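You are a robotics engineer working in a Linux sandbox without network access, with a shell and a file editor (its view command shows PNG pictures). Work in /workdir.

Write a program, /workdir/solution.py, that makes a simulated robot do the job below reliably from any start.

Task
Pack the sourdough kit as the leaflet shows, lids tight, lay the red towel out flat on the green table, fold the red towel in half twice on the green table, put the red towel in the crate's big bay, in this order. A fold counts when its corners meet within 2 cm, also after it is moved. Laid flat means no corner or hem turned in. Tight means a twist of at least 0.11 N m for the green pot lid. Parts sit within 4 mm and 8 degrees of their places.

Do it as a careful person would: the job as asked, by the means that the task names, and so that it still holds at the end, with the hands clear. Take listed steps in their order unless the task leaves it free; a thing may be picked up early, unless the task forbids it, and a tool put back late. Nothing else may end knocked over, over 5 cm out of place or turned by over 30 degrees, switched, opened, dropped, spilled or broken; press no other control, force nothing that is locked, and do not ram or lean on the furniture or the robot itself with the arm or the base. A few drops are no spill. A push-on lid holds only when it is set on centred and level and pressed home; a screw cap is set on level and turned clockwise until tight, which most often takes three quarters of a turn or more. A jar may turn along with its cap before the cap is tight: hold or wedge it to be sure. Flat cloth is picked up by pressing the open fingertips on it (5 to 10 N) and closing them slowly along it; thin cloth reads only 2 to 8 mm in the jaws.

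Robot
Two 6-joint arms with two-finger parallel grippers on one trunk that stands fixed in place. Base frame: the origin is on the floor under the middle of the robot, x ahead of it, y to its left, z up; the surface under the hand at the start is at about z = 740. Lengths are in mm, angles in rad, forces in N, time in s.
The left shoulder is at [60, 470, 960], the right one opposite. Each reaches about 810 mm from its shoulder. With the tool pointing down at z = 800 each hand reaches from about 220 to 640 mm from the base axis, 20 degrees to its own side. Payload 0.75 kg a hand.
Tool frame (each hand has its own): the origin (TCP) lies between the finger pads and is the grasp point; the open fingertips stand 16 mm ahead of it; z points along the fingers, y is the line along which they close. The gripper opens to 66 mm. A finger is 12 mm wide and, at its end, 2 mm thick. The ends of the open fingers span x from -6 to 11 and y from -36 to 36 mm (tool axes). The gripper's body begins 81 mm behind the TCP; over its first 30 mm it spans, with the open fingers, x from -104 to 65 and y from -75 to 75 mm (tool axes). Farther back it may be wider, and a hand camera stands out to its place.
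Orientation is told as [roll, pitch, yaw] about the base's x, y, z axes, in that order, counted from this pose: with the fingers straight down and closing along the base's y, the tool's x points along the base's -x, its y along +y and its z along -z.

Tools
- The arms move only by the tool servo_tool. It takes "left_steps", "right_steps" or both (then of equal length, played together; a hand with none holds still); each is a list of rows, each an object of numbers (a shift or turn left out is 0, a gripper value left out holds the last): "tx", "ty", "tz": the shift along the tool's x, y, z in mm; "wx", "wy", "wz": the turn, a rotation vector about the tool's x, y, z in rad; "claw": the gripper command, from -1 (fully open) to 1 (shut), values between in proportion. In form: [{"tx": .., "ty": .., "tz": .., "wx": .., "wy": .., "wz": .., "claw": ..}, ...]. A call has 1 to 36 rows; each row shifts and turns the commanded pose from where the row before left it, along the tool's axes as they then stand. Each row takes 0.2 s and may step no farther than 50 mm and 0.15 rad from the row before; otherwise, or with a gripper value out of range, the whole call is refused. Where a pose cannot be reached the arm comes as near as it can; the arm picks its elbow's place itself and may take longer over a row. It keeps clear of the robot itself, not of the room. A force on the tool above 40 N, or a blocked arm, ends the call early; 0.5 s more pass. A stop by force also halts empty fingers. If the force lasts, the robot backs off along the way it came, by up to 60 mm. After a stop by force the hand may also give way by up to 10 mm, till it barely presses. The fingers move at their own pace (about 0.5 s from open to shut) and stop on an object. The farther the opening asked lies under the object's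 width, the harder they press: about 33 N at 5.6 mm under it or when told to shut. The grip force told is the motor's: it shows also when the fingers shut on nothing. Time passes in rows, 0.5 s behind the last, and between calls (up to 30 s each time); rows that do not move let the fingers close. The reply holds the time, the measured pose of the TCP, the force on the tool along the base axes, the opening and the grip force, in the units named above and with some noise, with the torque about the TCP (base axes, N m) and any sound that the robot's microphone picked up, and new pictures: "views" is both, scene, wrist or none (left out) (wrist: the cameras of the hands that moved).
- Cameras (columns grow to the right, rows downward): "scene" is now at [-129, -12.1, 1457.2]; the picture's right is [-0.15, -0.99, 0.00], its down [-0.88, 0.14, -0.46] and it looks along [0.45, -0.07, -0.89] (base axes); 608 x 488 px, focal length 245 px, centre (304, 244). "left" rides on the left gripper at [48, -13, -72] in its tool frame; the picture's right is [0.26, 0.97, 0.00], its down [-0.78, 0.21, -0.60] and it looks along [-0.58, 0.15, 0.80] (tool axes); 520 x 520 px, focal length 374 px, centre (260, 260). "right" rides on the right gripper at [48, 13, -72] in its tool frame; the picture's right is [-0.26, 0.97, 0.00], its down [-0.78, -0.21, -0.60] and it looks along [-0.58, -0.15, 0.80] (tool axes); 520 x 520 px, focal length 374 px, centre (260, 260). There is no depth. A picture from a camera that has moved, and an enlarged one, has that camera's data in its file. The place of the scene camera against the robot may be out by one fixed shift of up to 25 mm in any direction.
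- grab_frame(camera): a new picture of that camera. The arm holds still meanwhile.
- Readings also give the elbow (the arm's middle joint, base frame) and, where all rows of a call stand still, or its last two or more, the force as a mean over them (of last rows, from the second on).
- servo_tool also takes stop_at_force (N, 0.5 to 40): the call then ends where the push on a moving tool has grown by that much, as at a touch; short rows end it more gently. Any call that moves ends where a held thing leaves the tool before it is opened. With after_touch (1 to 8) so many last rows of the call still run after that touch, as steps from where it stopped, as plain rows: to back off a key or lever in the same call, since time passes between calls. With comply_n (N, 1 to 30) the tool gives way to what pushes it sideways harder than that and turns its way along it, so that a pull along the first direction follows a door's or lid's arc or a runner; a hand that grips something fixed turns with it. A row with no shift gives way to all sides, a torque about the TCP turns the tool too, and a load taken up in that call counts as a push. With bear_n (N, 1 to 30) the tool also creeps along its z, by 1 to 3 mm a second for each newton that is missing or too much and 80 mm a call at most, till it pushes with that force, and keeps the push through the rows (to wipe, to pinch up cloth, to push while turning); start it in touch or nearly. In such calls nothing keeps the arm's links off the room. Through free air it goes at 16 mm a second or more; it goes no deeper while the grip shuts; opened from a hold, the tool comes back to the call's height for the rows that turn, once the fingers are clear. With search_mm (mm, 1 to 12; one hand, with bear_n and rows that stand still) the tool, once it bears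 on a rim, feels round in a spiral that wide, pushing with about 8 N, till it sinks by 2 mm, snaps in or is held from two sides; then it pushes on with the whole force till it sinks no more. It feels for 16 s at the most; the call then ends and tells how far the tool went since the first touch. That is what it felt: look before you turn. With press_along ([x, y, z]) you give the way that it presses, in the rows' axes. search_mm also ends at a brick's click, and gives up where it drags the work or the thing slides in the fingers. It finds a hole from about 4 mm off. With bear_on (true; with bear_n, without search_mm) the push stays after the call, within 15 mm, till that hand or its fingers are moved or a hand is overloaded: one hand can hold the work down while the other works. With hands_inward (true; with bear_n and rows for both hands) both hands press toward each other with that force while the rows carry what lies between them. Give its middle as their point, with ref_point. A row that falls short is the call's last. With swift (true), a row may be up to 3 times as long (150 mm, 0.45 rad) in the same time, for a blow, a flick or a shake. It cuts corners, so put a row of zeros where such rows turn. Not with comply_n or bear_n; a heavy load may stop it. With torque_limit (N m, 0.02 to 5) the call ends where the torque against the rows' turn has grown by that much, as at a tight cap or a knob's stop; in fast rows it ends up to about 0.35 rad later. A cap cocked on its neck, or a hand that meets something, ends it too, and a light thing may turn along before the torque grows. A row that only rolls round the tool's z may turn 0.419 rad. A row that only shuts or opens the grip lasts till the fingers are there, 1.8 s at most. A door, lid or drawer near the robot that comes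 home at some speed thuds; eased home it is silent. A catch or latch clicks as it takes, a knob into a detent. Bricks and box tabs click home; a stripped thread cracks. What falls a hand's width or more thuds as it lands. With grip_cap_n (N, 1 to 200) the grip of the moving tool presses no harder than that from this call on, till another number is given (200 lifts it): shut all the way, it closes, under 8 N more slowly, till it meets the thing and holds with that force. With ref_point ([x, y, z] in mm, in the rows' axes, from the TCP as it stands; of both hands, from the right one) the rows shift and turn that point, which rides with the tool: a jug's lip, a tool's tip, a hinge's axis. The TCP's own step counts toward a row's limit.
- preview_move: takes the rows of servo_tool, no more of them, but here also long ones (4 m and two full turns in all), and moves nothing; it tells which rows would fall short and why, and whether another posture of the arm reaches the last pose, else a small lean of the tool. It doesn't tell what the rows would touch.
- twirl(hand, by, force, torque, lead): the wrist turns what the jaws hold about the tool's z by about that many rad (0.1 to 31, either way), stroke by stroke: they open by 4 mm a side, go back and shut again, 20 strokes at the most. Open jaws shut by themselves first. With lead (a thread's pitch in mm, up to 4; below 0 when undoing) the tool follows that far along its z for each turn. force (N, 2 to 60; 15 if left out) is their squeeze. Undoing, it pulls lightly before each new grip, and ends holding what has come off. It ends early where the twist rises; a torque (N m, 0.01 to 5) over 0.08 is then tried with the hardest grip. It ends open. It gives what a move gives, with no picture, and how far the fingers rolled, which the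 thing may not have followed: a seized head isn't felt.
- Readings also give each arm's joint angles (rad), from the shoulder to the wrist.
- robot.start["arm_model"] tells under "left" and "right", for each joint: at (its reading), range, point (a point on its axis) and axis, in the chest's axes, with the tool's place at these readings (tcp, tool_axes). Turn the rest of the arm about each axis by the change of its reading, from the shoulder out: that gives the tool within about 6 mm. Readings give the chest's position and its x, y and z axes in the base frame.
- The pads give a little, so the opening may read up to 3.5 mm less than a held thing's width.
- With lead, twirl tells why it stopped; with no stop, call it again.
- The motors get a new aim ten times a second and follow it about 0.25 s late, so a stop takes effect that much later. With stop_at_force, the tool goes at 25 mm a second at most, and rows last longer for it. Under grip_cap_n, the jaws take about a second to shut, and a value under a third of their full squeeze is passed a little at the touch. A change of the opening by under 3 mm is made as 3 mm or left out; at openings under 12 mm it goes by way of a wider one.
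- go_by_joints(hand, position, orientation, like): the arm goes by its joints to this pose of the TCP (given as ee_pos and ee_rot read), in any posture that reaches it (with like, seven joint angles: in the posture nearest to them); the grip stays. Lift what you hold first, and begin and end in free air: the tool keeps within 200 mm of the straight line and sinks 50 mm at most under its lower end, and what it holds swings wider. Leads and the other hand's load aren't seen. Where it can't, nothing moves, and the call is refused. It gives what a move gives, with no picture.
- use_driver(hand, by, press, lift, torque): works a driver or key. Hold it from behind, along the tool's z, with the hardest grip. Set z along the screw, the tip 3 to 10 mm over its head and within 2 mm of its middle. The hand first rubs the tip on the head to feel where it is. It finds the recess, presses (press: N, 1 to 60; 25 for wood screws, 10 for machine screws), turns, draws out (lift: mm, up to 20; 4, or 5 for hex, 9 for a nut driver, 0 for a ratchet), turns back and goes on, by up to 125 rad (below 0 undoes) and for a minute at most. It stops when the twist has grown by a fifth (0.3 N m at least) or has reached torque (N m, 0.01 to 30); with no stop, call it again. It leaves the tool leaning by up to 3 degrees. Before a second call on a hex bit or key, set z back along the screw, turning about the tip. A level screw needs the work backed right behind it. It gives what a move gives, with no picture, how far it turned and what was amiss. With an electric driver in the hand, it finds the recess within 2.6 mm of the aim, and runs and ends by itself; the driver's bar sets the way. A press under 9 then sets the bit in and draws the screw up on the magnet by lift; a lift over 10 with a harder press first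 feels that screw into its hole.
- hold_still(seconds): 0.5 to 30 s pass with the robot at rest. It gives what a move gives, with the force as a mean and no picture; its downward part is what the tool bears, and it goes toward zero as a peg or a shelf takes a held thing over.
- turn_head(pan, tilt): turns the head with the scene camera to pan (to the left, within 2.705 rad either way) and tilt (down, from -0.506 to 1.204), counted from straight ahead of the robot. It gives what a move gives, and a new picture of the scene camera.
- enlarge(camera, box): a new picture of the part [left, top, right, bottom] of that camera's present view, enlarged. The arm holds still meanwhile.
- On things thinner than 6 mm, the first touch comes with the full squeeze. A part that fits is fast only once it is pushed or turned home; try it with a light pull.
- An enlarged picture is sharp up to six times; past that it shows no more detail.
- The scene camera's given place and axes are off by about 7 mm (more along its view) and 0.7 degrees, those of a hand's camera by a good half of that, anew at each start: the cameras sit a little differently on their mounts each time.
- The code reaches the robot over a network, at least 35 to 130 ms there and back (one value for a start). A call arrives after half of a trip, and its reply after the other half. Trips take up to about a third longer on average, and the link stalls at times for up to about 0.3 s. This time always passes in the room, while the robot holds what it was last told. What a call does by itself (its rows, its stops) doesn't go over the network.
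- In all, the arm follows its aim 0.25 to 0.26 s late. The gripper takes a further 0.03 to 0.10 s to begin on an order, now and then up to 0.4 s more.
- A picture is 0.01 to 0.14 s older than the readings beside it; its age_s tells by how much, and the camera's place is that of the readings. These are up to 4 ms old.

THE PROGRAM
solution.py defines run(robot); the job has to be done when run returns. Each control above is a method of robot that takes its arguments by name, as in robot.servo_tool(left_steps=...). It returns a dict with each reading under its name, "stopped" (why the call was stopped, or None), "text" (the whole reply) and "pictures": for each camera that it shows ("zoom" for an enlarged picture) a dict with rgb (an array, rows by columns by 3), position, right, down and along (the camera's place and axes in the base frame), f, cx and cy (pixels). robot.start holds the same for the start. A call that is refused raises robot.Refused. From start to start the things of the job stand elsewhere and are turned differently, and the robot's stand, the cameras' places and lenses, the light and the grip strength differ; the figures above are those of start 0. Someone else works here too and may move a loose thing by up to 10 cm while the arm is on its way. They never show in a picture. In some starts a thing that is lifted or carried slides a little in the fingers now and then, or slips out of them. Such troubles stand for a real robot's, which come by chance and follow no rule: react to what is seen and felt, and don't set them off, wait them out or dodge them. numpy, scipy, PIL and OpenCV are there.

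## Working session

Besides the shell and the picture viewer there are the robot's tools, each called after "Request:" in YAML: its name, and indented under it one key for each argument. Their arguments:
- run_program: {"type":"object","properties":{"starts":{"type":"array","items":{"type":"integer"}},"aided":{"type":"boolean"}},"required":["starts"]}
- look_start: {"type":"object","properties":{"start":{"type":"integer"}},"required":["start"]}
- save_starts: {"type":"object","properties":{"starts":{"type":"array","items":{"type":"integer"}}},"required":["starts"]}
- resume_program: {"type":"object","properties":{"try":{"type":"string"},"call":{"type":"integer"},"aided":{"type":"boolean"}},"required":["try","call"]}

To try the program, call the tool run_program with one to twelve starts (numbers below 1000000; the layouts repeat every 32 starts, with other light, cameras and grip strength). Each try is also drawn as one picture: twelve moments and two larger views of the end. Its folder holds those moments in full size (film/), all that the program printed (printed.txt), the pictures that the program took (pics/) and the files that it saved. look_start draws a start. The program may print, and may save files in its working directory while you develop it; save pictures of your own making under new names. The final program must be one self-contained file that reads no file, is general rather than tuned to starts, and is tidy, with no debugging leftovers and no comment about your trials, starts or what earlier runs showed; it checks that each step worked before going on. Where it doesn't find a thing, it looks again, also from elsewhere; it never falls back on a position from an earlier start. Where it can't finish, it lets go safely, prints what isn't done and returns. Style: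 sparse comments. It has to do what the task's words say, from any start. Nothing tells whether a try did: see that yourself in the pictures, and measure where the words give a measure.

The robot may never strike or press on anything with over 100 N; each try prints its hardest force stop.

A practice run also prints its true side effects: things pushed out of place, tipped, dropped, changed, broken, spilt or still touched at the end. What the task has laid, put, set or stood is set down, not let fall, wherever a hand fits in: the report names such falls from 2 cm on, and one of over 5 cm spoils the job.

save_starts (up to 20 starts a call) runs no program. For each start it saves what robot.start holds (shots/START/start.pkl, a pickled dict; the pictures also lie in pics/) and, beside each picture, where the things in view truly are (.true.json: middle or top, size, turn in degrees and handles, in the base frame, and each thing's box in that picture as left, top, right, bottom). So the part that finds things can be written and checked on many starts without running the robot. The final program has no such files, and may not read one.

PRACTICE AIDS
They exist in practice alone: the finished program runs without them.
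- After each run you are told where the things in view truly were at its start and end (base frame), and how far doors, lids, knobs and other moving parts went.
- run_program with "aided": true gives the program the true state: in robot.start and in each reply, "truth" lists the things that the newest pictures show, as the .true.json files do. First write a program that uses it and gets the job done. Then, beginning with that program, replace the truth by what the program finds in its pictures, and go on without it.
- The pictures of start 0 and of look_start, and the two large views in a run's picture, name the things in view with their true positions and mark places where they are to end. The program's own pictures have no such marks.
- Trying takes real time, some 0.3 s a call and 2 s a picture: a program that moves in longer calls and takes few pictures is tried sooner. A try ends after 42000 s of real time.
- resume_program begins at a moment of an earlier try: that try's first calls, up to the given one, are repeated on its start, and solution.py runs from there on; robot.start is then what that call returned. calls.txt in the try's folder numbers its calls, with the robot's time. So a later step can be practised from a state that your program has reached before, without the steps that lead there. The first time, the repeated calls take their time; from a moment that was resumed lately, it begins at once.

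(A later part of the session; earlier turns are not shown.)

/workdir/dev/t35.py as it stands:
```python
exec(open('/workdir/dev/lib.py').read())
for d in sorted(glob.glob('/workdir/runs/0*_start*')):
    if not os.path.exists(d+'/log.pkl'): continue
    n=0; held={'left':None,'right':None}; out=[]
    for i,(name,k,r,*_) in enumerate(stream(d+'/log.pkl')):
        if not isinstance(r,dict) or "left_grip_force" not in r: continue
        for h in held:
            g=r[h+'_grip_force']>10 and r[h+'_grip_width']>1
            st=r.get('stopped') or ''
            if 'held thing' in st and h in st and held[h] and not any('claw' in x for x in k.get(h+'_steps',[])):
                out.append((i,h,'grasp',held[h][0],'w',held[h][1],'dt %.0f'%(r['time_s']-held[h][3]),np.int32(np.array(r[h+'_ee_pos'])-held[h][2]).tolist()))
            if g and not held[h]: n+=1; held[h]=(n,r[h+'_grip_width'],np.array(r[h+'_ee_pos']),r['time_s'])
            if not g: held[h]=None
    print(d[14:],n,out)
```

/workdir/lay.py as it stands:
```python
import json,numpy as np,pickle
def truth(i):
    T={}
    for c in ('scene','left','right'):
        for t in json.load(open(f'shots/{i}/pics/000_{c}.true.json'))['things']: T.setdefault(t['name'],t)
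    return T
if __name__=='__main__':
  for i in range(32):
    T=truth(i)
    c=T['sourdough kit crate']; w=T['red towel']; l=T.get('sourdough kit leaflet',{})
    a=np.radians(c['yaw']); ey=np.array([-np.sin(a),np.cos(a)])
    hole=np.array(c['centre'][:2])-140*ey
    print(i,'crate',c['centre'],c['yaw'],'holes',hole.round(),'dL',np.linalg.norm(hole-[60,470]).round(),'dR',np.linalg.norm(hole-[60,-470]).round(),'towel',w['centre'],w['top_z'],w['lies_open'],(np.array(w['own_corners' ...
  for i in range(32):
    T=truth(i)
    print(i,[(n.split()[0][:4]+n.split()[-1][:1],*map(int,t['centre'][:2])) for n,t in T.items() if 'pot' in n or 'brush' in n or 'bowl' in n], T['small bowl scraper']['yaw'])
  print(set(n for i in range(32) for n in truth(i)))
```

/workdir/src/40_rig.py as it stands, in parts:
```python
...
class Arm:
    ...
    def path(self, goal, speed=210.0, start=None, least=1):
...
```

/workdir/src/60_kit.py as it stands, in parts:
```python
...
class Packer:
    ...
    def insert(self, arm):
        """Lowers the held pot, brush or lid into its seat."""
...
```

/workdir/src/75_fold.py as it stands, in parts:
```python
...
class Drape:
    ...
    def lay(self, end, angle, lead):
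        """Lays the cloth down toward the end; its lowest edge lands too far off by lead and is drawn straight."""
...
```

View /workdir/v/a.png

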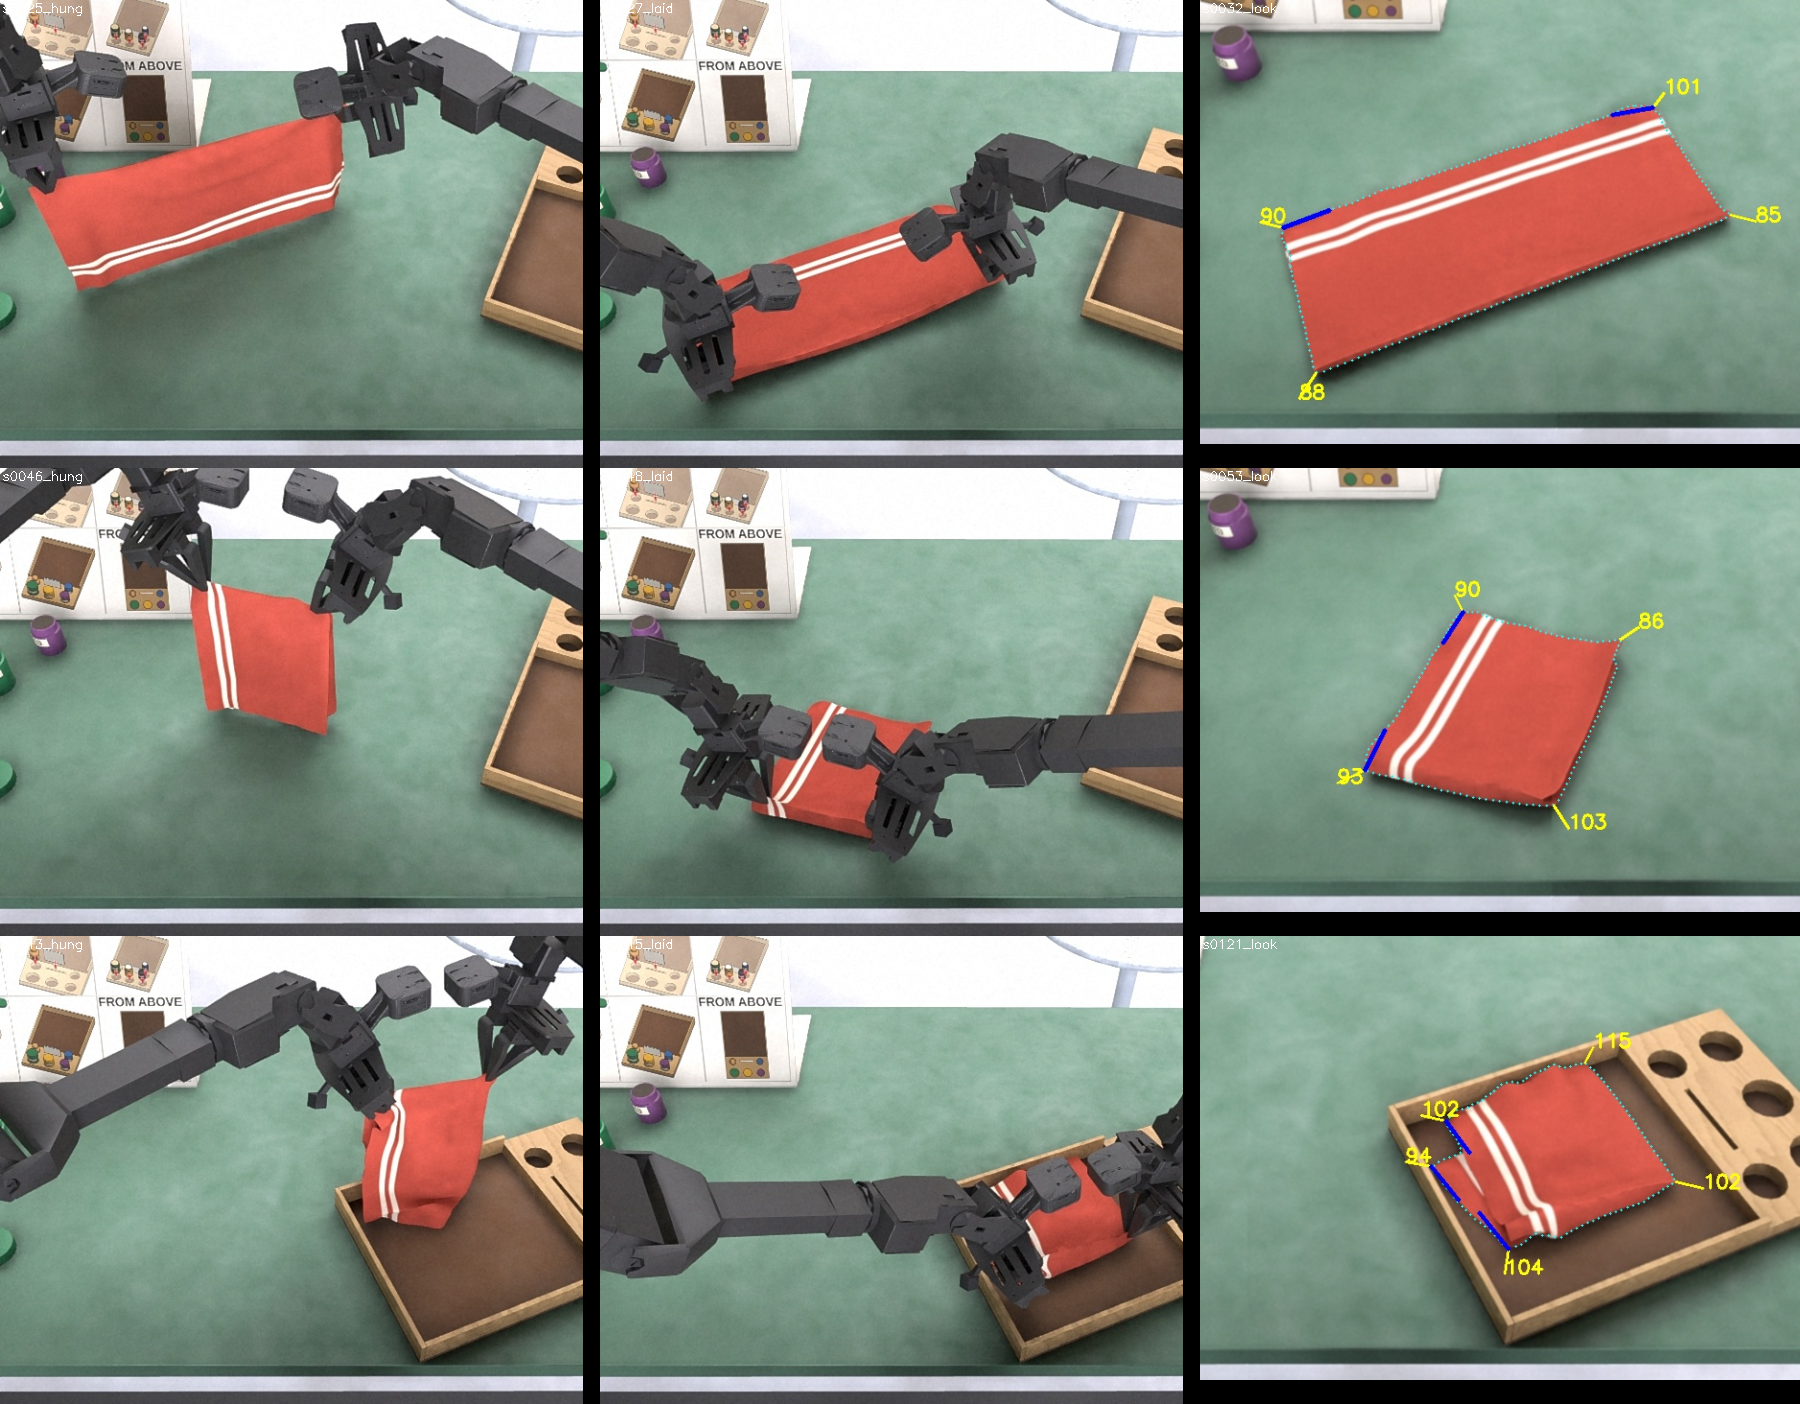

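```bash
cd /workdir && timeout 200 python3 dev/t35.py 2>&1 | cut -c1-250 | tail -24; cat dev/t13.py dev/mock.py dev/lib.py; nproc
```

```text
019_start2 18 [(222, 'left', 'grasp', 15, 'w', 8.1, 'dt 2', [0, 3, 5])]
019_start22 12 []
019_start4 10 [(115, 'left', 'grasp', 10, 'w', 1.9, 'dt 28', [270, 20, 126]), (215, 'left', 'grasp', 10, 'w', 1.9, 'dt 211', [270, 20, 138]), (255, 'left', 'grasp', 10, 'w', 1.9, 'dt 286', [270, 15, 129])]
019_start5 15 [(206, 'right', 'grasp', 13, 'w', 1.7, 'dt 3', [-2, -1, 120])]
019_start8 15 []
020_start4 8 []
021_start0 19 []
021_start1 17 []
021_start10 14 []
021_start11 27 []
021_start15 21 []
021_start2 22 []
021_start22 31 []
021_start25 32 [(49, 'right', 'grasp', 4, 'w', 40.6, 'dt 2', [-2, -2, 164])]
021_start3 20 []
021_start4 27 []
021_start5 24 []
021_start8 25 [(34, 'left', 'grasp', 2, 'w', 36.3, 'dt 4', [-300, 23, 178])]
022_start1 0 []
023_start1 5 []
024_start10 4 []
025_start10 6 []
026_start10 7 []
027_start10 8 []
exec(open('/workdir/dev/lib.py').read())
import lay
class Fake:
    def __init__(s,i): s.start=pickle.load(open(f'/workdir/shots/{i}/start.pkl','rb'))
def world(i):
    rig=Rig(Fake(i)); s=Scene(rig); T=lay.truth(i)
    s.table.T=standing(T.get('green table',{'top':[600,-70]})['top'])
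    for t in [s.crate,s.rest]+s.parts:
        n=TRUE_NAMES.get(t.name,t.name)
        if n in T: t.T=truthT(T[n])
    if s.rest.T is None: s.rest.T=shifted(s.scraper.T,-6*Z)
    v=vw(f'/workdir/shots/{i}/pics/000_scene.png'); s.find_clutter(v)
    patch=np.maximum(footprint(np.array(T['red towel']['corners'])),s.towel>0)>0
    s.towel=np.float32(patch*np.minimum(15+1.5*CELL*ndimage.distance_transform_edt(patch),60)); s.leaflet=0*s.towel
    return rig,s,Packer(rig,s)
if __name__=='__main__':
  log=lambda *a:None
  for i in map(int,sys.argv[1:]):
    rig,s,p=world(i); t0=time.time(); out=[i]
    for k in range(4):
        if p.crate_is_handy(): break
        try: path=p.plan_drag(p.shortfall,12)
        except Trouble as e: out.append(str(e)); break
        b=p.shortfall(s.crate.T); s.crate.T=path[-1]@inverse(path[0])@s.crate.T; g=gap(path[0],path[-1]); out.append('drag %.0f>%.0f (%.0fmm %.0fdeg)'%(b,p.shortfall(s.crate.T),norm(g[:3]),g[5]/DEG))
    r=Relief(s,s.scraper)
    out.append([round(r.best_pose(rig.left,s.scraper.T,holding_blade(l),26,2)[0],0) for l in (43,-38)])
    out.append([round(r.best_pose(rig.right,p.seat(s.scraper),holding_blade(l),26,2)[0],0) for l in (43,-38)])
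    s.packed.append(s.scraper); s.follow_crate()
    for part in s.parts[1:]*('hops' in os.environ):
        h=''
        try:
          for k in range(4):
            arm,hold,spot=p.next_hop(part); h+=arm.side[0]+'%.0f'%(180-tilt(hold)/DEG)
            if spot is None: break
            part.T=spot
        except Trouble as e: h+='FAIL'
        out.append(h); s.packed.append(part); s.follow_crate()
    print(*[str(o).replace('np.float64','') for o in out],'%.0fs'%(time.time()-t0),flush=True)
# crude towel mock: catches Python errors and reach problems.  usage: mock.py ckfile [seed]
exec(open('/workdir/dev/lib.py').read())
import base64,zlib
class Mock:
    class Refused(Exception): pass
    def __init__(s,st,seed):
        s.cmd={a['side']:a['command'].copy() for a in st['arms']}; s.w={'left':66.,'right':66.}; s.pin={}; s.q={}; s.t=0; s.rig=None
        n,m=13,15; s.U=np.stack(np.meshgrid(np.linspace(0,SHORT,n),np.linspace(0,LONG,m),indexing='ij'),-1).reshape(-1,2); I=np.arange(n*m).reshape(n,m)
        s.Q=np.stack([I[:-1,:-1],I[1:,:-1],I[1:,1:],I[:-1,1:]],-1).reshape(-1,4); s.E=[]
        for p in (0,1): s.E+=[(I[p:-1:2].ravel(),I[p+1::2].ravel(),1),(I[:,p:-1:2].ravel(),I[:,p+1::2].ravel(),1),(I[p:-1:2,:-1].ravel(),I[p+1::2,1:].ravel(),.5),(I[p:-1:2,1:].ravel(),I[p+1::2,:-1].ravel(),.5)]
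        r=np.random.default_rng(seed); P=s.U-s.U.mean(0)
        for k in range(3*(seed>0)):
            h=heading(r.uniform(0,7))[:2]; d=(P-P.mean(0))@h-r.uniform(10,50); P=P-2*np.maximum(d,0)[:,None]*h
        s.P=np.c_[P-P.mean(0)+(450,40),np.full(len(P),741.)]; s.start=s.reply()
    def tip(s,h):
        a=getattr(s.rig,h); return carry(a.true(backward(a.shoulder,s.read[h]),a.errors),TIP)
    def reply(s):
        s.read={}
        for h,T in s.cmd.items():
            sh=np.array([60,470 if h=='left' else -470,960.]); q=backward(sh,T); w=weight_moments(q); q=q+2.9*w/1000; fr=np.array([4,3.6+1.15*abs(w[1]),7,2.2,1.8,5])/1000; s.q[h]=np.clip(s.q.get(h,q),q-fr,q+fr); s.read[h]=forward(sh,s.q[h])[0]
            if norm(wrist(T)-sh)>612: print('  OUT OF REACH',h,T[:3,3],norm(wrist(T)-sh))
            if s.rig: s.read[h]=shifted(s.read[h],max(742-s.tip(h)[2],0)*Z)
        if len(s.pin)==2:
            d=s.tip('left')-s.tip('right'); e=max(norm(d)-norm(s.U[s.pin['left']]-s.U[s.pin['right']]),0)/2*unit(d)
            s.read={'left':shifted(s.read['left'],-e),'right':shifted(s.read['right'],e)}
        r={'stopped':None,'time_s':s.t,'pictures':{}}
        for h,T in s.read.items(): r.update({h+'_ee_pos':T[:3,3],h+'_ee_rot':Rotation.from_matrix(T[:3,:3]@downward(0).T).as_euler('xyz'),h+'_grip_width':s.w[h],h+'_ft_force':[0,0,0],h+'_ft_torque':[0,0,0]})
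        return r
    def close(s):
        A=[getattr(s.rig,h) for h in s.cmd]; T=[a.true(backward(a.shoulder,s.read[a.side]),a.errors) for a in A]
        s.near=min(s.near,cKDTree(limb(A[0],T[0])).query(limb(A[1],T[1]))[0].min()); s.hard=np.maximum(s.hard,[a.strain(t) for a,t in zip(A,T)])
    def hold_still(s,seconds): return s.reply()
    def servo_tool(s,left_steps=(),right_steps=(),**k):
        assert 0<max(len(left_steps),len(right_steps))<=36 and (not left_steps or not right_steps or len(left_steps)==len(right_steps))
        s.near,s.hard=999,0
        for rows in itertools.zip_longest(left_steps,right_steps,fillvalue={}):
            old={h:s.tip(h) for h in s.cmd}; s.t+=.2
            for h,row in zip(('left','right'),rows):
                s.cmd[h]=s.cmd[h]@nudged(pose(),np.array([row.get(x,0) for x in ROW_KEYS],float))
                if 'claw' in row:
                    assert abs(row['claw'])<=1; s.w[h]=(1-row['claw'])*33
                    if s.w[h]>8: s.pin.pop(h,None)
                    elif s.w[h]<1:
                        d=norm(s.P-old[h],axis=1)
                        if d.min()<24: s.pin[h]=d.argmin(); s.w[h]=2.5
            s.reply(); s.close(); new={h:s.tip(h) for h in s.cmd}
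            for f in np.linspace(0,1,13)[1:] if s.pin else ():
                P0=s.P.copy(); s.P[:,2]-=4
                for _ in range(4):
                    for a,b,k in s.E:
                        d=s.P[b]-s.P[a]; l=norm(d,axis=1)[:,None]+1e-6; c=d*(1-norm(s.U[b]-s.U[a],axis=1)[:,None]/l)*k/2; s.P[a]+=c; s.P[b]-=c
                    low=s.P[:,2]<741.5; s.P[low]+=.3*(P0[low]-s.P[low])*(1,1,0)
                    for h,i in s.pin.items():
                        p=old[h]+f*(new[h]-old[h]); d=s.P-p; s.P=p+d*np.minimum(norm(s.U-s.U[i],axis=1)/(norm(d,axis=1)+1e-6),1)[:,None]
                    s.P[:,2]=np.maximum(s.P[:,2],741)
        s.t+=.6
        if s.near<40 or max(s.hard)>.75: print('   near %.0f strain'%s.near,s.hard)
        return s.reply()
    def enlarge(s,camera,box):
        H=s.rig.head; k=H.size[0]/(box[2]-box[0]); c=(H.centre+.5-box[:2])*k; I=np.zeros((488,608,3),np.uint8); I[:]=80,105,89
        d=(s.P-H.eye)@H.T[:3,:3]; u=d[:,:2]/d[:,2:]*H.f*k+c-.5
        for q in s.Q: cv2.fillConvexPoly(I,cv2.convexHull(np.int32(u[q]*8)),(150,55,45),8,3)
        return {'pictures':{'zoom':{'rgb':I,'f':H.f*k,'cx':c[0],'cy':c[1]}}}
st=pickle.load(open(sys.argv[1],'rb')); st['more']['name']='mock'; STATE=base64.b64encode(zlib.compress(pickle.dumps({0:st})))
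exec(open(sys.argv[3]).read()); snap=checkpoint=lambda *a,**k:None
def show_outline(v,o): print("  look %.2f %.0f"%(o.area,o.flaw()),o.sides,np.int32(o.corners[:,:2]).tolist())
Outline.stripe_depths=lambda s,a,b:np.full(14,34.)
robot=Mock(st,int(sys.argv[2])); _restore=restore
def restore(robot):
    r=_restore(robot); robot.rig=r[0]; return r
run(robot); print('time',robot.t)
import os,sys,glob,json,pickle,time
sys.path.insert(0,'/workdir')
from mont import mont
for f in sorted(glob.glob('/workdir/src/*.py'))+['/workdir/dev/dbg.py']: exec(compile(open(f).read(),f,'exec'))
np.set_printoptions(precision=2,suppress=True,linewidth=200)
def pic(f):
    j=json.load(open(f[:-4]+'.json')); j['rgb']=cv2.imread(f)[:,:,::-1].copy(); return j
def vw(f):
    j=pic(f); return View(j['rgb'],camera_pose(j),j['f'],(j['cx'],j['cy']))
def tw(g): return g*[1,1,1,1/DEG,1/DEG,1/DEG]
def reading(r,h): return pose(r[h+'_ee_pos'],Rotation.from_euler('xyz',r[h+'_ee_rot']).as_matrix()@np.diag([-1.,1,-1]))
def truthT(t):
    if 'top' in t: return standing(t['top'])
    return standing(t['centre'],t['yaw']*DEG,t['foot_top_z'][0])
DBG['offline']=True
def stream(f):
    f=open(f if f.endswith('.pkl') else f'/workdir/runs/{f}/log.pkl','rb')
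    while True:
        try: yield pickle.load(f)
        except Exception: return
2
```

```bash
cd /workdir && timeout 200 python3 dev/t35.py 2>&1 | grep -v "\[\]" | cut -c1-170; grep -h -A1 "slipped out" runs/0*/out.txt | grep RAW | cut -c1-260; sed -n '/DONE blue pot/,/DONE green lid/p' runs/014_start0/out.txt | grep -v "lower\|find\|sight" | cut -c1-150 | tail -42
```

```text
010_start6 8 [(46, 'right', 'grasp', 2, 'w', 36.0, 'dt 3', [1, -1, 75])]
014_start0 22 [(156, 'left', 'grasp', 6, 'w', 50.8, 'dt 4', [-49, -114, 35])]
014_start25 23 [(248, 'right', 'grasp', 9, 'w', 45.4, 'dt 4', [10, -13, 83])]
014_start3 9 [(105, 'left', 'grasp', 4, 'w', 36.4, 'dt 6', [-267, -394, 74]), (125, 'left', 'grasp', 5, 'w', 36.4, 'dt 1', [0, 3, 10]), (145, 'left', 'grasp', 6, 'w', 35.
015_start10 8 [(112, 'left', 'grasp', 8, 'w', 1.5, 'dt 34', [224, -85, 261])]
015_start22 16 [(183, 'left', 'grasp', 16, 'w', 3.6, 'dt 19', [-5, 2, 13])]
015_start8 13 [(53, 'left', 'grasp', 5, 'w', 40.7, 'dt 2', [0, -1, 89]), (129, 'left', 'grasp', 13, 'w', 4.4, 'dt 8', [-11, 312, 116]), (129, 'right', 'grasp', 12, 'w', 2
019_start2 18 [(222, 'left', 'grasp', 15, 'w', 8.1, 'dt 2', [0, 3, 5])]
019_start4 10 [(115, 'left', 'grasp', 10, 'w', 1.9, 'dt 28', [270, 20, 126]), (215, 'left', 'grasp', 10, 'w', 1.9, 'dt 211', [270, 20, 138]), (255, 'left', 'grasp', 10, '
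019_start5 15 [(206, 'right', 'grasp', 13, 'w', 1.7, 'dt 3', [-2, -1, 120])]
021_start25 32 [(49, 'right', 'grasp', 4, 'w', 40.6, 'dt 2', [-2, -2, 164])]
021_start8 25 [(34, 'left', 'grasp', 2, 'w', 36.3, 'dt 4', [-300, 23, 178])]
157 208s   RAW {'name': 'starter pot', 'centre': [500.0, 276.0, 771.0], 'size': [52.0, 52.0, 62.0], 'yaw': 106.0, 'tilt': 0, 'foot_top_z': [740.0, 802.0]}
249 331s   RAW {'name': 'flour pot', 'centre': [292.0, -75.0, 768.0], 'size': [47.0, 47.0, 56.0], 'yaw': -40.0, 'tilt': 0, 'foot_top_z': [740.0, 796.0]}
106 144s   RAW {'name': 'round flour brush', 'centre': [382.0, 127.0, 759.0], 'size': [38.0, 38.0, 56.0], 'yaw': 37.0, 'tilt': 91, 'foot_top_z': [732.0, 786.0]}
126 168s   RAW {'name': 'round flour brush', 'centre': [431.0, 125.0, 759.0], 'size': [38.0, 38.0, 56.0], 'yaw': 30.0, 'tilt': 91, 'foot_top_z': [733.0, 785.0]}
146 191s   RAW {'name': 'round flour brush', 'centre': [447.0, 99.0, 759.0], 'size': [38.0, 38.0, 56.0], 'yaw': 32.0, 'tilt': 91, 'foot_top_z': [733.0, 785.0]}
342 429s   RAW {'name': 'round flour brush', 'centre': [449.0, 81.0, 759.0], 'size': [38.0, 38.0, 56.0], 'yaw': 43.0, 'tilt': 90, 'foot_top_z': [737.0, 781.0]}
467 561s   RAW {'name': 'round flour brush', 'centre': [447.0, 55.0, 759.0], 'size': [38.0, 38.0, 56.0], 'yaw': -7.0, 'tilt': 91, 'foot_top_z': [737.0, 781.0]}
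415 536s hop green lid [ 315.8 -135.3  740. ] right lean 0 to None cost 0
419 547s   TRUE green lid [306.0, -146.0, 747.0] tilt 0 yaw 99.0 est-true [ 0.6 -0.1  0.2] tilt 0.0 yaw -0.0 {}
423 551s taking green lid [ 1.1  1.4 -0. ]
425 553s took green lid 52.6
428 558s   hold green lid 0.85 [-0.1 -0.   0.   0.5 -1.4 -0. ]
428 558s   TRUE green lid [541.0, -275.0, 835.0] tilt 0 yaw 56.0 est-true [ 1.1 -0.8 -0.5] tilt 1.5 yaw -43.2 {}
439 568s inserted green lid 0 4.7
439 568s   SEAT green lid [ 0.4 -0.3  5.8] tilt 1 yaw 56.0 z [801.0, 817.0] crate [602.0, -444.0] -133.0 F [1.9, 0.7, 11.4]
441 570s   turn 0.50 [-0.8 -1.3 -0.8] [4.6, 2.2, 14.6] 0.08 8 [(32.0, 800.0, 0), (2.0, 745.0, 0)]
442 571s   turn 0.92 [-1.1 -2.4 -1.1] [-2.5, -1.7, 12.8] 0.06 5 [(8.0, 800.0, 0), (2.0, 745.0, 0)]
443 572s   turn 1.34 [-1.8 -3.6 -1.1] [-2.7, -0.8, 13.0] 0.11 9 [(-16.0, 800.0, 1), (2.0, 745.0, 1)]
444 573s   turn 1.76 [-2.2 -3.5 -1.1] [1.1, 0.0, 15.0] 0.12 7 [(-40.0, 800.0, 2), (1.0, 745.0, 2)]
445 574s   turn 2.18 [-3.1 -3.4 -0.9] [-6.6, -1.9, 14.9] 0.07 7 [(-64.0, 799.0, 2), (1.0, 745.0, 2)]
446 576s   turn 2.59 [-4.5 -3.2 -1. ] [-8.5, -3.2, 13.0] 0.08 12 [(-88.0, 799.0, 2), (2.0, 745.0, 2)]
453 586s   regrasp [ 2.3 -0.1 13.9]
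456 590s   turn -2.13 [-0.7  0.4 -0.8] [-3.8, -1.9, 12.8] 0.06 8 [(-112.0, 799.0, 0), (2.0, 745.0, 0)]
457 591s   turn -1.72 [-1.2  0.8 -1. ] [0.4, 0.5, 12.8] 0.07 13 [(-135.0, 799.0, 0), (2.0, 745.0, 0)]
458 592s   turn -1.30 [-1.5  1.4 -1.1] [-0.9, 0.5, 14.2] 0.07 11 [(-159.0, 799.0, 0), (2.0, 745.0, 0)]
459 594s   turn -0.88 [-1.6  1.9 -1.5] [-1.8, -0.4, 13.8] 0.09 10 [(177.0, 799.0, 0), (2.0, 745.0, 0)]
460 595s   turn -0.45 [-1.7  2.2 -1.5] [-0.5, 1.1, 12.9] 0.06 9 [(153.0, 798.0, 0), (2.0, 745.0, 0)]
461 596s   turn -0.04 [-1.3  2.4 -1.5] [4.9, 1.9, 11.8] 0.08 13 [(129.0, 798.0, 1), (1.0, 745.0, 0)]
462 597s   turn 0.39 [-1.1  2.3 -1.5] [3.8, 1.1, 10.7] 0.05 8 [(105.0, 798.0, 1), (0.0, 745.0, 1)]
463 598s   turn 0.81 [-0.2  2.  -1.6] [4.6, 1.4, 12.1] 0.07 7 [(81.0, 798.0, 0), (-1.0, 745.0, 0)]
464 600s   turn 1.22 [-0.8  0.8 -2. ] [0.2, -0.2, 11.0] 0.06 12 [(64.0, 798.0, 0), (-1.0, 745.0, 0)]
465 601s   turn 1.64 [-0.7  0.7 -2.3] [2.1, 0.8, 9.8] 0.08 12 [(40.0, 797.0, 0), (-1.0, 745.0, 0)]
466 602s   turn 2.06 [-0.8  0.6 -2.5] [1.5, 0.2, 10.0] 0.08 12 [(16.0, 797.0, 0), (-2.0, 745.0, 0)]
467 603s   turn 2.48 [-0.4  0.4 -2.6] [3.7, 1.1, 11.2] 0.1 15 [(-7.0, 797.0, 0), (-2.0, 745.0, 0)]
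476 615s   regrasp [-0.3 -0.4  0.6]
479 619s   turn -2.18 [ 0.3  0.8 -0.6] [0.2, 0.0, 15.9] 0.09 10 [(-30.0, 797.0, 0), (-1.0, 745.0, 0)]
480 620s   turn -1.76 [ 0.5  1.3 -0.6] [3.4, 0.6, 14.3] 0.1 14 [(-55.0, 797.0, 1), (-1.0, 745.0, 1)]
481 622s   turn -1.34 [ 0.8  1.8 -0.8] [3.1, 2.5, 13.7] 0.08 12 [(-79.0, 796.0, 1), (-1.0, 745.0, 1)]
482 623s   turn -0.92 [ 1.2  1.7 -0.8] [7.9, 3.2, 13.2] 0.06 11 [(-103.0, 796.0, 1), (0.0, 745.0, 1)]
483 624s   turn -0.51 [ 1.8  1.2 -0.8] [6.1, 0.8, 12.3] 0.27 21 [(-126.0, 796.0, 1), (-1.0, 745.0, 1)]
484 625s   turn -0.10 [ 2.5  0.3 -1.1] [5.8, 1.0, 11.8] 0.44 26 [(-149.0, 796.0, 1), (-22.0, 745.0, 1)]
485 626s   turn 0.32 [ 2.4 -0.3 -1.4] [4.3, 0.3, 12.1] 0.5 27 [(-173.0, 796.0, 1), (-45.0, 745.0, 1)]
486 628s   turn 0.75 [ 0.8 -0.5 -2.2] [1.4, -1.1, 13.0] 0.36 23 [(167.0, 796.0, 0), (-65.0, 745.0, 0)]
487 629s   turn 1.17 [ 0.6 -0.5 -2.4] [1.7, -0.6, 13.3] 0.39 26 [(144.0, 796.0, 0), (-89.0, 745.0, 0)]
488 630s   turn 1.59 [ 0.5 -1.  -2.3] [3.4, 0.2, 11.5] 0.31 17 [(120.0, 796.0, 0), (-113.0, 745.0, 0)]
489 631s   turn 2.01 [ 0.4 -0.9 -2.4] [6.3, 1.7, 11.0] 0.33 17 [(96.0, 796.0, 0), (-137.0, 745.0, 0)]
490 632s   turn 2.43 [ 0.3 -0.8 -2.5] [6.4, 0.9, 13.7] 0.34 22 [(72.0, 796.0, 0), (-160.0, 745.0, 0)]
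491 633s   SEAT green lid [-1.6 -1.3  0.8] tilt 0 yaw 72.0 z [796.0, 811.0] crate [602.0, -444.0] -133.0 F [-0.1, -0.6, 4.9]
493 636s DONE green lid
```

```bash
cd /workdir && cp -r src dev/src_027 && python3 - <<'E'
import sys; sys.path.insert(0,'/workdir'); sys.path.insert(0,'/workdir/dev')
import lay, numpy as np
for i in range(32):
    T=lay.truth(i); g=lambda n:(np.int32(T[n]['centre'][:2]).tolist(),int(T[n]['yaw'])) if n in T else None
    c=np.array(T['red towel']['corners'])
    print(i,'tab',T.get('green table',{}).get('top',[0,0])[:2],'scr',g('small bowl scraper'),'crate',g('sourdough kit crate'),'towel',np.int32(c.min(0)[:2]),np.int32(c.max(0)[:2]))
E
grep -h "  find" runs/014_start*/out.txt | awk '{k=$4" "$5; if($4=="brush"||$4=="scraper")k=$4; v=$NF; n[k]++; if(v<0.7)l[k]++; if(!(k in m)||v<m[k])m[k]=v} END{for(k in n)print k,n[k],l[k],m[k]}'; ls runs/014_start3/pics | head -12; ls dev
```

```text
0 tab [600.0, -70.0] scr ([411, 307], -72) crate ([567, -420], -146) towel [273 -96] [531  95]
1 tab [550.0, 80.0] scr ([391, 368], -114) crate ([490, -236], -83) towel [233  26] [488 195]
2 tab [600.0, -20.0] scr ([533, 440], -112) crate ([601, -340], -119) towel [ 268 -125] [540  43]
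3 tab [600.0, -120.0] scr ([324, 230], -57) crate ([553, -454], -15) towel [ 283 -174] [538  -5]
4 tab [550.0, 30.0] scr ([417, 414], -104) crate ([527, -310], -172) towel [233 -23] [488 145]
5 tab [550.0, -170.0] scr ([353, 211], -56) crate ([478, -492], -89) towel [ 203 -243] [472 -80]
6 tab [600.0, -120.0] scr ([394, 300], -69) crate ([605, -438], -94) towel [ 283 -173] [544  -6]
7 tab [550.0, -70.0] scr ([456, 287], -89) crate ([543, -442], 74) towel [ 201 -159] [464 -12]
8 tab [550.0, -70.0] scr ([402, 276], -67) crate ([599, -342], 177) towel [ 233 -123] [488  45]
9 tab [600.0, -120.0] scr ([410, 321], -72) crate ([528, -401], 94) towel [ 283 -174] [538  -5]
10 tab [600.0, 80.0] scr ([305, 435], -86) crate ([568, -272], 57) towel [258   0] [524 189]
11 tab [650.0, 30.0] scr ([498, 305], -110) crate ([723, -288], -143) towel [333 -23] [588 145]
12 tab [600.0, -120.0] scr ([551, 275], -101) crate ([555, -440], -128) towel [ 283 -173] [538  -5]
13 tab [550.0, -170.0] scr ([282, 192], -91) crate ([489, -499], -168) towel [ 260 -198] [509 -36]
14 tab [600.0, 30.0] scr ([498, 427], -117) crate ([533, -249], 106) towel [287 -48] [542 126]
15 tab [600.0, -220.0] scr ([455, 130], -101) crate ([576, -568], 106) towel [ 286 -332] [ 538 -144]
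16 tab [650.0, 30.0] scr ([368, 425], -100) crate ([492, -316], 167) towel [333 -24] [588 145]
17 tab [600.0, -20.0] scr ([474, 306], -65) crate ([538, -290], -88) towel [283 -74] [538  95]
18 tab [600.0, -20.0] scr ([485, 344], -111) crate ([505, -374], 69) towel [283 -74] [538  95]
19 tab [600.0, 80.0] scr ([409, 494], -111) crate ([523, -243], -8) towel [255  21] [517 221]
20 tab [600.0, -70.0] scr ([429, 330], -83) crate ([578, -406], 146) towel [ 283 -124] [538  45]
21 tab [600.0, -120.0] scr ([315, 175], -107) crate ([516, -483], 97) towel [ 283 -174] [538  -5]
22 tab [550.0, -170.0] scr ([353, 123], -84) crate ([525, -515], 180) towel [ 240 -224] [506 -79]
23 tab [600.0, -20.0] scr ([478, 302], -93) crate ([525, -359], -53) towel [335 -60] [579 127]
24 tab [600.0, 80.0] scr ([409, 360], -108) crate ([583, -329], -77) towel [316 -15] [580 153]
25 tab [600.0, 30.0] scr ([444, 366], -104) crate ([510, -326], 10) towel [287 -36] [523 164]
26 tab [550.0, 30.0] scr ([405, 389], -120) crate ([566, -245], -86) towel [233 -24] [488 145]
27 tab [0, 0] scr ([453, 281], -114) crate ([485, -457], 26) towel [ 266 -131] [538  29]
28 tab [600.0, -20.0] scr ([411, 329], -84) crate ([545, -294], -95) towel [283 -74] [538  95]
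29 tab [550.0, 30.0] scr ([349, 444], -103) crate ([492, -303], -151) towel [254 -11] [504 138]
30 tab [600.0, -20.0] scr ([368, 295], -87) crate ([599, -340], -115) towel [283 -74] [538  95]
31 tab [550.0, -170.0] scr ([365, 225], -53) crate ([455, -521], 167) towel [ 225 -211] [469 -25]
scraper 17 9 0.51
blue lid 137  0.8
green lid 116  0.71
blue pot 110 110 0.51
purple lid 129  0.82
green pot 91 91 0.38
yellow lid 122  0.81
purple pot 104 104 0.37
brush 55 28 0.38
yellow pot 98 98 0.39
000_left.json
000_left.png
000_right.json
000_right.png
000_scene.json
000_scene.png
002_scene.json
002_scene.png
004_scene.json
004_scene.png
005_zoom.json
005_zoom.png
70_towel_021.py
75_fold_026.py
an1.py
base0.py
cal_1.pkl
cal_11.pkl
col0.py
crate0.py
crate1.py
dbg.py
err0.pkl
err5.pkl
fin0.py
geo0.py
h1.py
h2.py
h3.py
holds.pkl
kin0.py
lib.py
mock.py
packed.pkl
plan_pic.py
replay.py
src_027
state.py
t1.py
t10.py
t11.py
t12.py
t13.py
t14.py
t15.py
t16.py
t17.py
t18.py
t19.py
t2.py
t20.py
t21.py
t22.py
t23.py
t24.py
t25.py
t26.py
t27.py
t28.py
t29.py
t3.py
t30.py
t31.py
t32.py
t33.py
t34.py
t35.py
t4.py
t5.py
t6.py
t7.py
t8.py
t9.py
tl.py
tm.py
vis0.py
vv.py
x1.py
x2.py
x3.py
x4.py
x5.py
x6.py
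x7.py
x8.py
x9.py
```

```bash
cd /workdir && cat dev/replay.py | head -40; cat runs/014_start3/pics/005_zoom.json | cut -c1-400; grep -n "find brush\|TROUBLE" runs/014_start3/out.txt | head -12;  grep -n "find purple pot\|TROUBLE" runs/021_start25/out.txt runs/015_start8/out.txt | head; ls runs/021_start25/*survey* runs/015_start8/*survey* runs/021_start8/*survey* runs/021_start25/ck* runs/021_start8/ck*; ls runs/014_start3/pics | wc -l
```

```text
import sys,json,pickle,glob,cv2,numpy as np,os
def stream(f):
    f=open(f,'rb')
    while True:
        try: yield pickle.load(f)
        except Exception: return
class End(BaseException): pass
class Replay:
    class Refused(Exception): pass
    def __init__(s,d,start):
        s.d=d; s.log=stream(d+'/log.pkl'); s.n=0; s.pics=[f for f in sorted(glob.glob(d+'/pics/*.png'),key=lambda f:int(os.path.basename(f).split('_')[0])) if '/000_' not in f]
        p=d+'/start.pkl'
        s.start=pickle.load(open(p if os.path.exists(p) else f'/workdir/shots/{start}/start.pkl','rb'))
    def __getattr__(s,name):
        def call(**k):
            try: nm,kk,r,_=next(s.log)
            except StopIteration: raise End
            s.n+=1
            if nm!=name: print('diverged at',s.n,nm,name); raise End
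            r['pictures']={}
            for f in [s.pics.pop(0)] if name in ('grab_frame','enlarge','turn_head') else []:
                j=json.load(open(f[:-4]+'.json')); j['rgb']=cv2.imread(f)[:,:,::-1].copy()
                s.last=f; r['pictures'][f[:-4].split('_')[-1]]=j
            return r
        return call
def replay(run,start,hook,quiet=True,source=None):
    G={'__name__':'sol'}
    src=source or f'/workdir/runs/{run}.py'
    exec(compile(open(src).read(),src,'exec'),G)
    G['DBG']['offline']=True
    if quiet: G['log']=lambda *a:None
    hook(G)
    try: G['run'](Replay(f'/workdir/runs/{run}_start{start}',start))
    except End: pass
    return G
{"position": [-107.0, -0.1, 1478.9], "right": [-0.0015, -1.0, 0.0], "down": [-0.7519, 0.0011, -0.6593], "along": [0.6593, -0.001, -0.7519], "f": 1079.5, "cx": 709.1, "cy": 486.4, "age_s": 0.03}
6:10 6s   find brush 0.87
31:42 46s   find brush 0.88
76:94 122s   find brush 0.88
92:106 144s TROUBLE the brush slipped out of the fingers
98:115 151s   find brush 0.46
113:126 168s TROUBLE the brush slipped out of the fingers
119:135 175s   find brush 0.56
134:146 191s TROUBLE the brush slipped out of the fingers
140:155 198s   find brush 0.48
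154:165 214s TROUBLE the fingers missed the brush
160:174 222s   find brush 0.42
166:174 222s TROUBLE no hand can take the brush
runs/021_start25/out.txt:3:10 6s   find purple pot 0.47
runs/021_start25/out.txt:104:202 369s TROUBLE the towel cannot be reached
runs/021_start25/out.txt:122:248 455s TROUBLE the fingers miss the towel
runs/021_start25/out.txt:130:257 468s TROUBLE the towel cannot be reached
runs/021_start25/out.txt:138:267 484s TROUBLE the towel cannot be reached
runs/021_start25/out.txt:146:277 500s TROUBLE the towel cannot be reached
runs/021_start25/out.txt:154:287 516s TROUBLE the towel cannot be reached
runs/021_start25/out.txt:164:302 543s TROUBLE the towel does not lie flat
runs/015_start8/out.txt:3:10 6s   find purple pot 0.6
runs/015_start8/out.txt:66:130 237s TROUBLE the towel slipped out of the fingers
runs/015_start8/d0010_survey.jpg
runs/021_start25/ck_0103_clear.pkl
runs/021_start25/d0010_survey.jpg
runs/021_start8/ck_0096_clear.pkl
runs/021_start8/ck_0157_hem.pkl
runs/021_start8/ck_0228_hem.pkl
runs/021_start8/ck_0348_hem.pkl
runs/021_start8/d0010_survey.jpg
452
```

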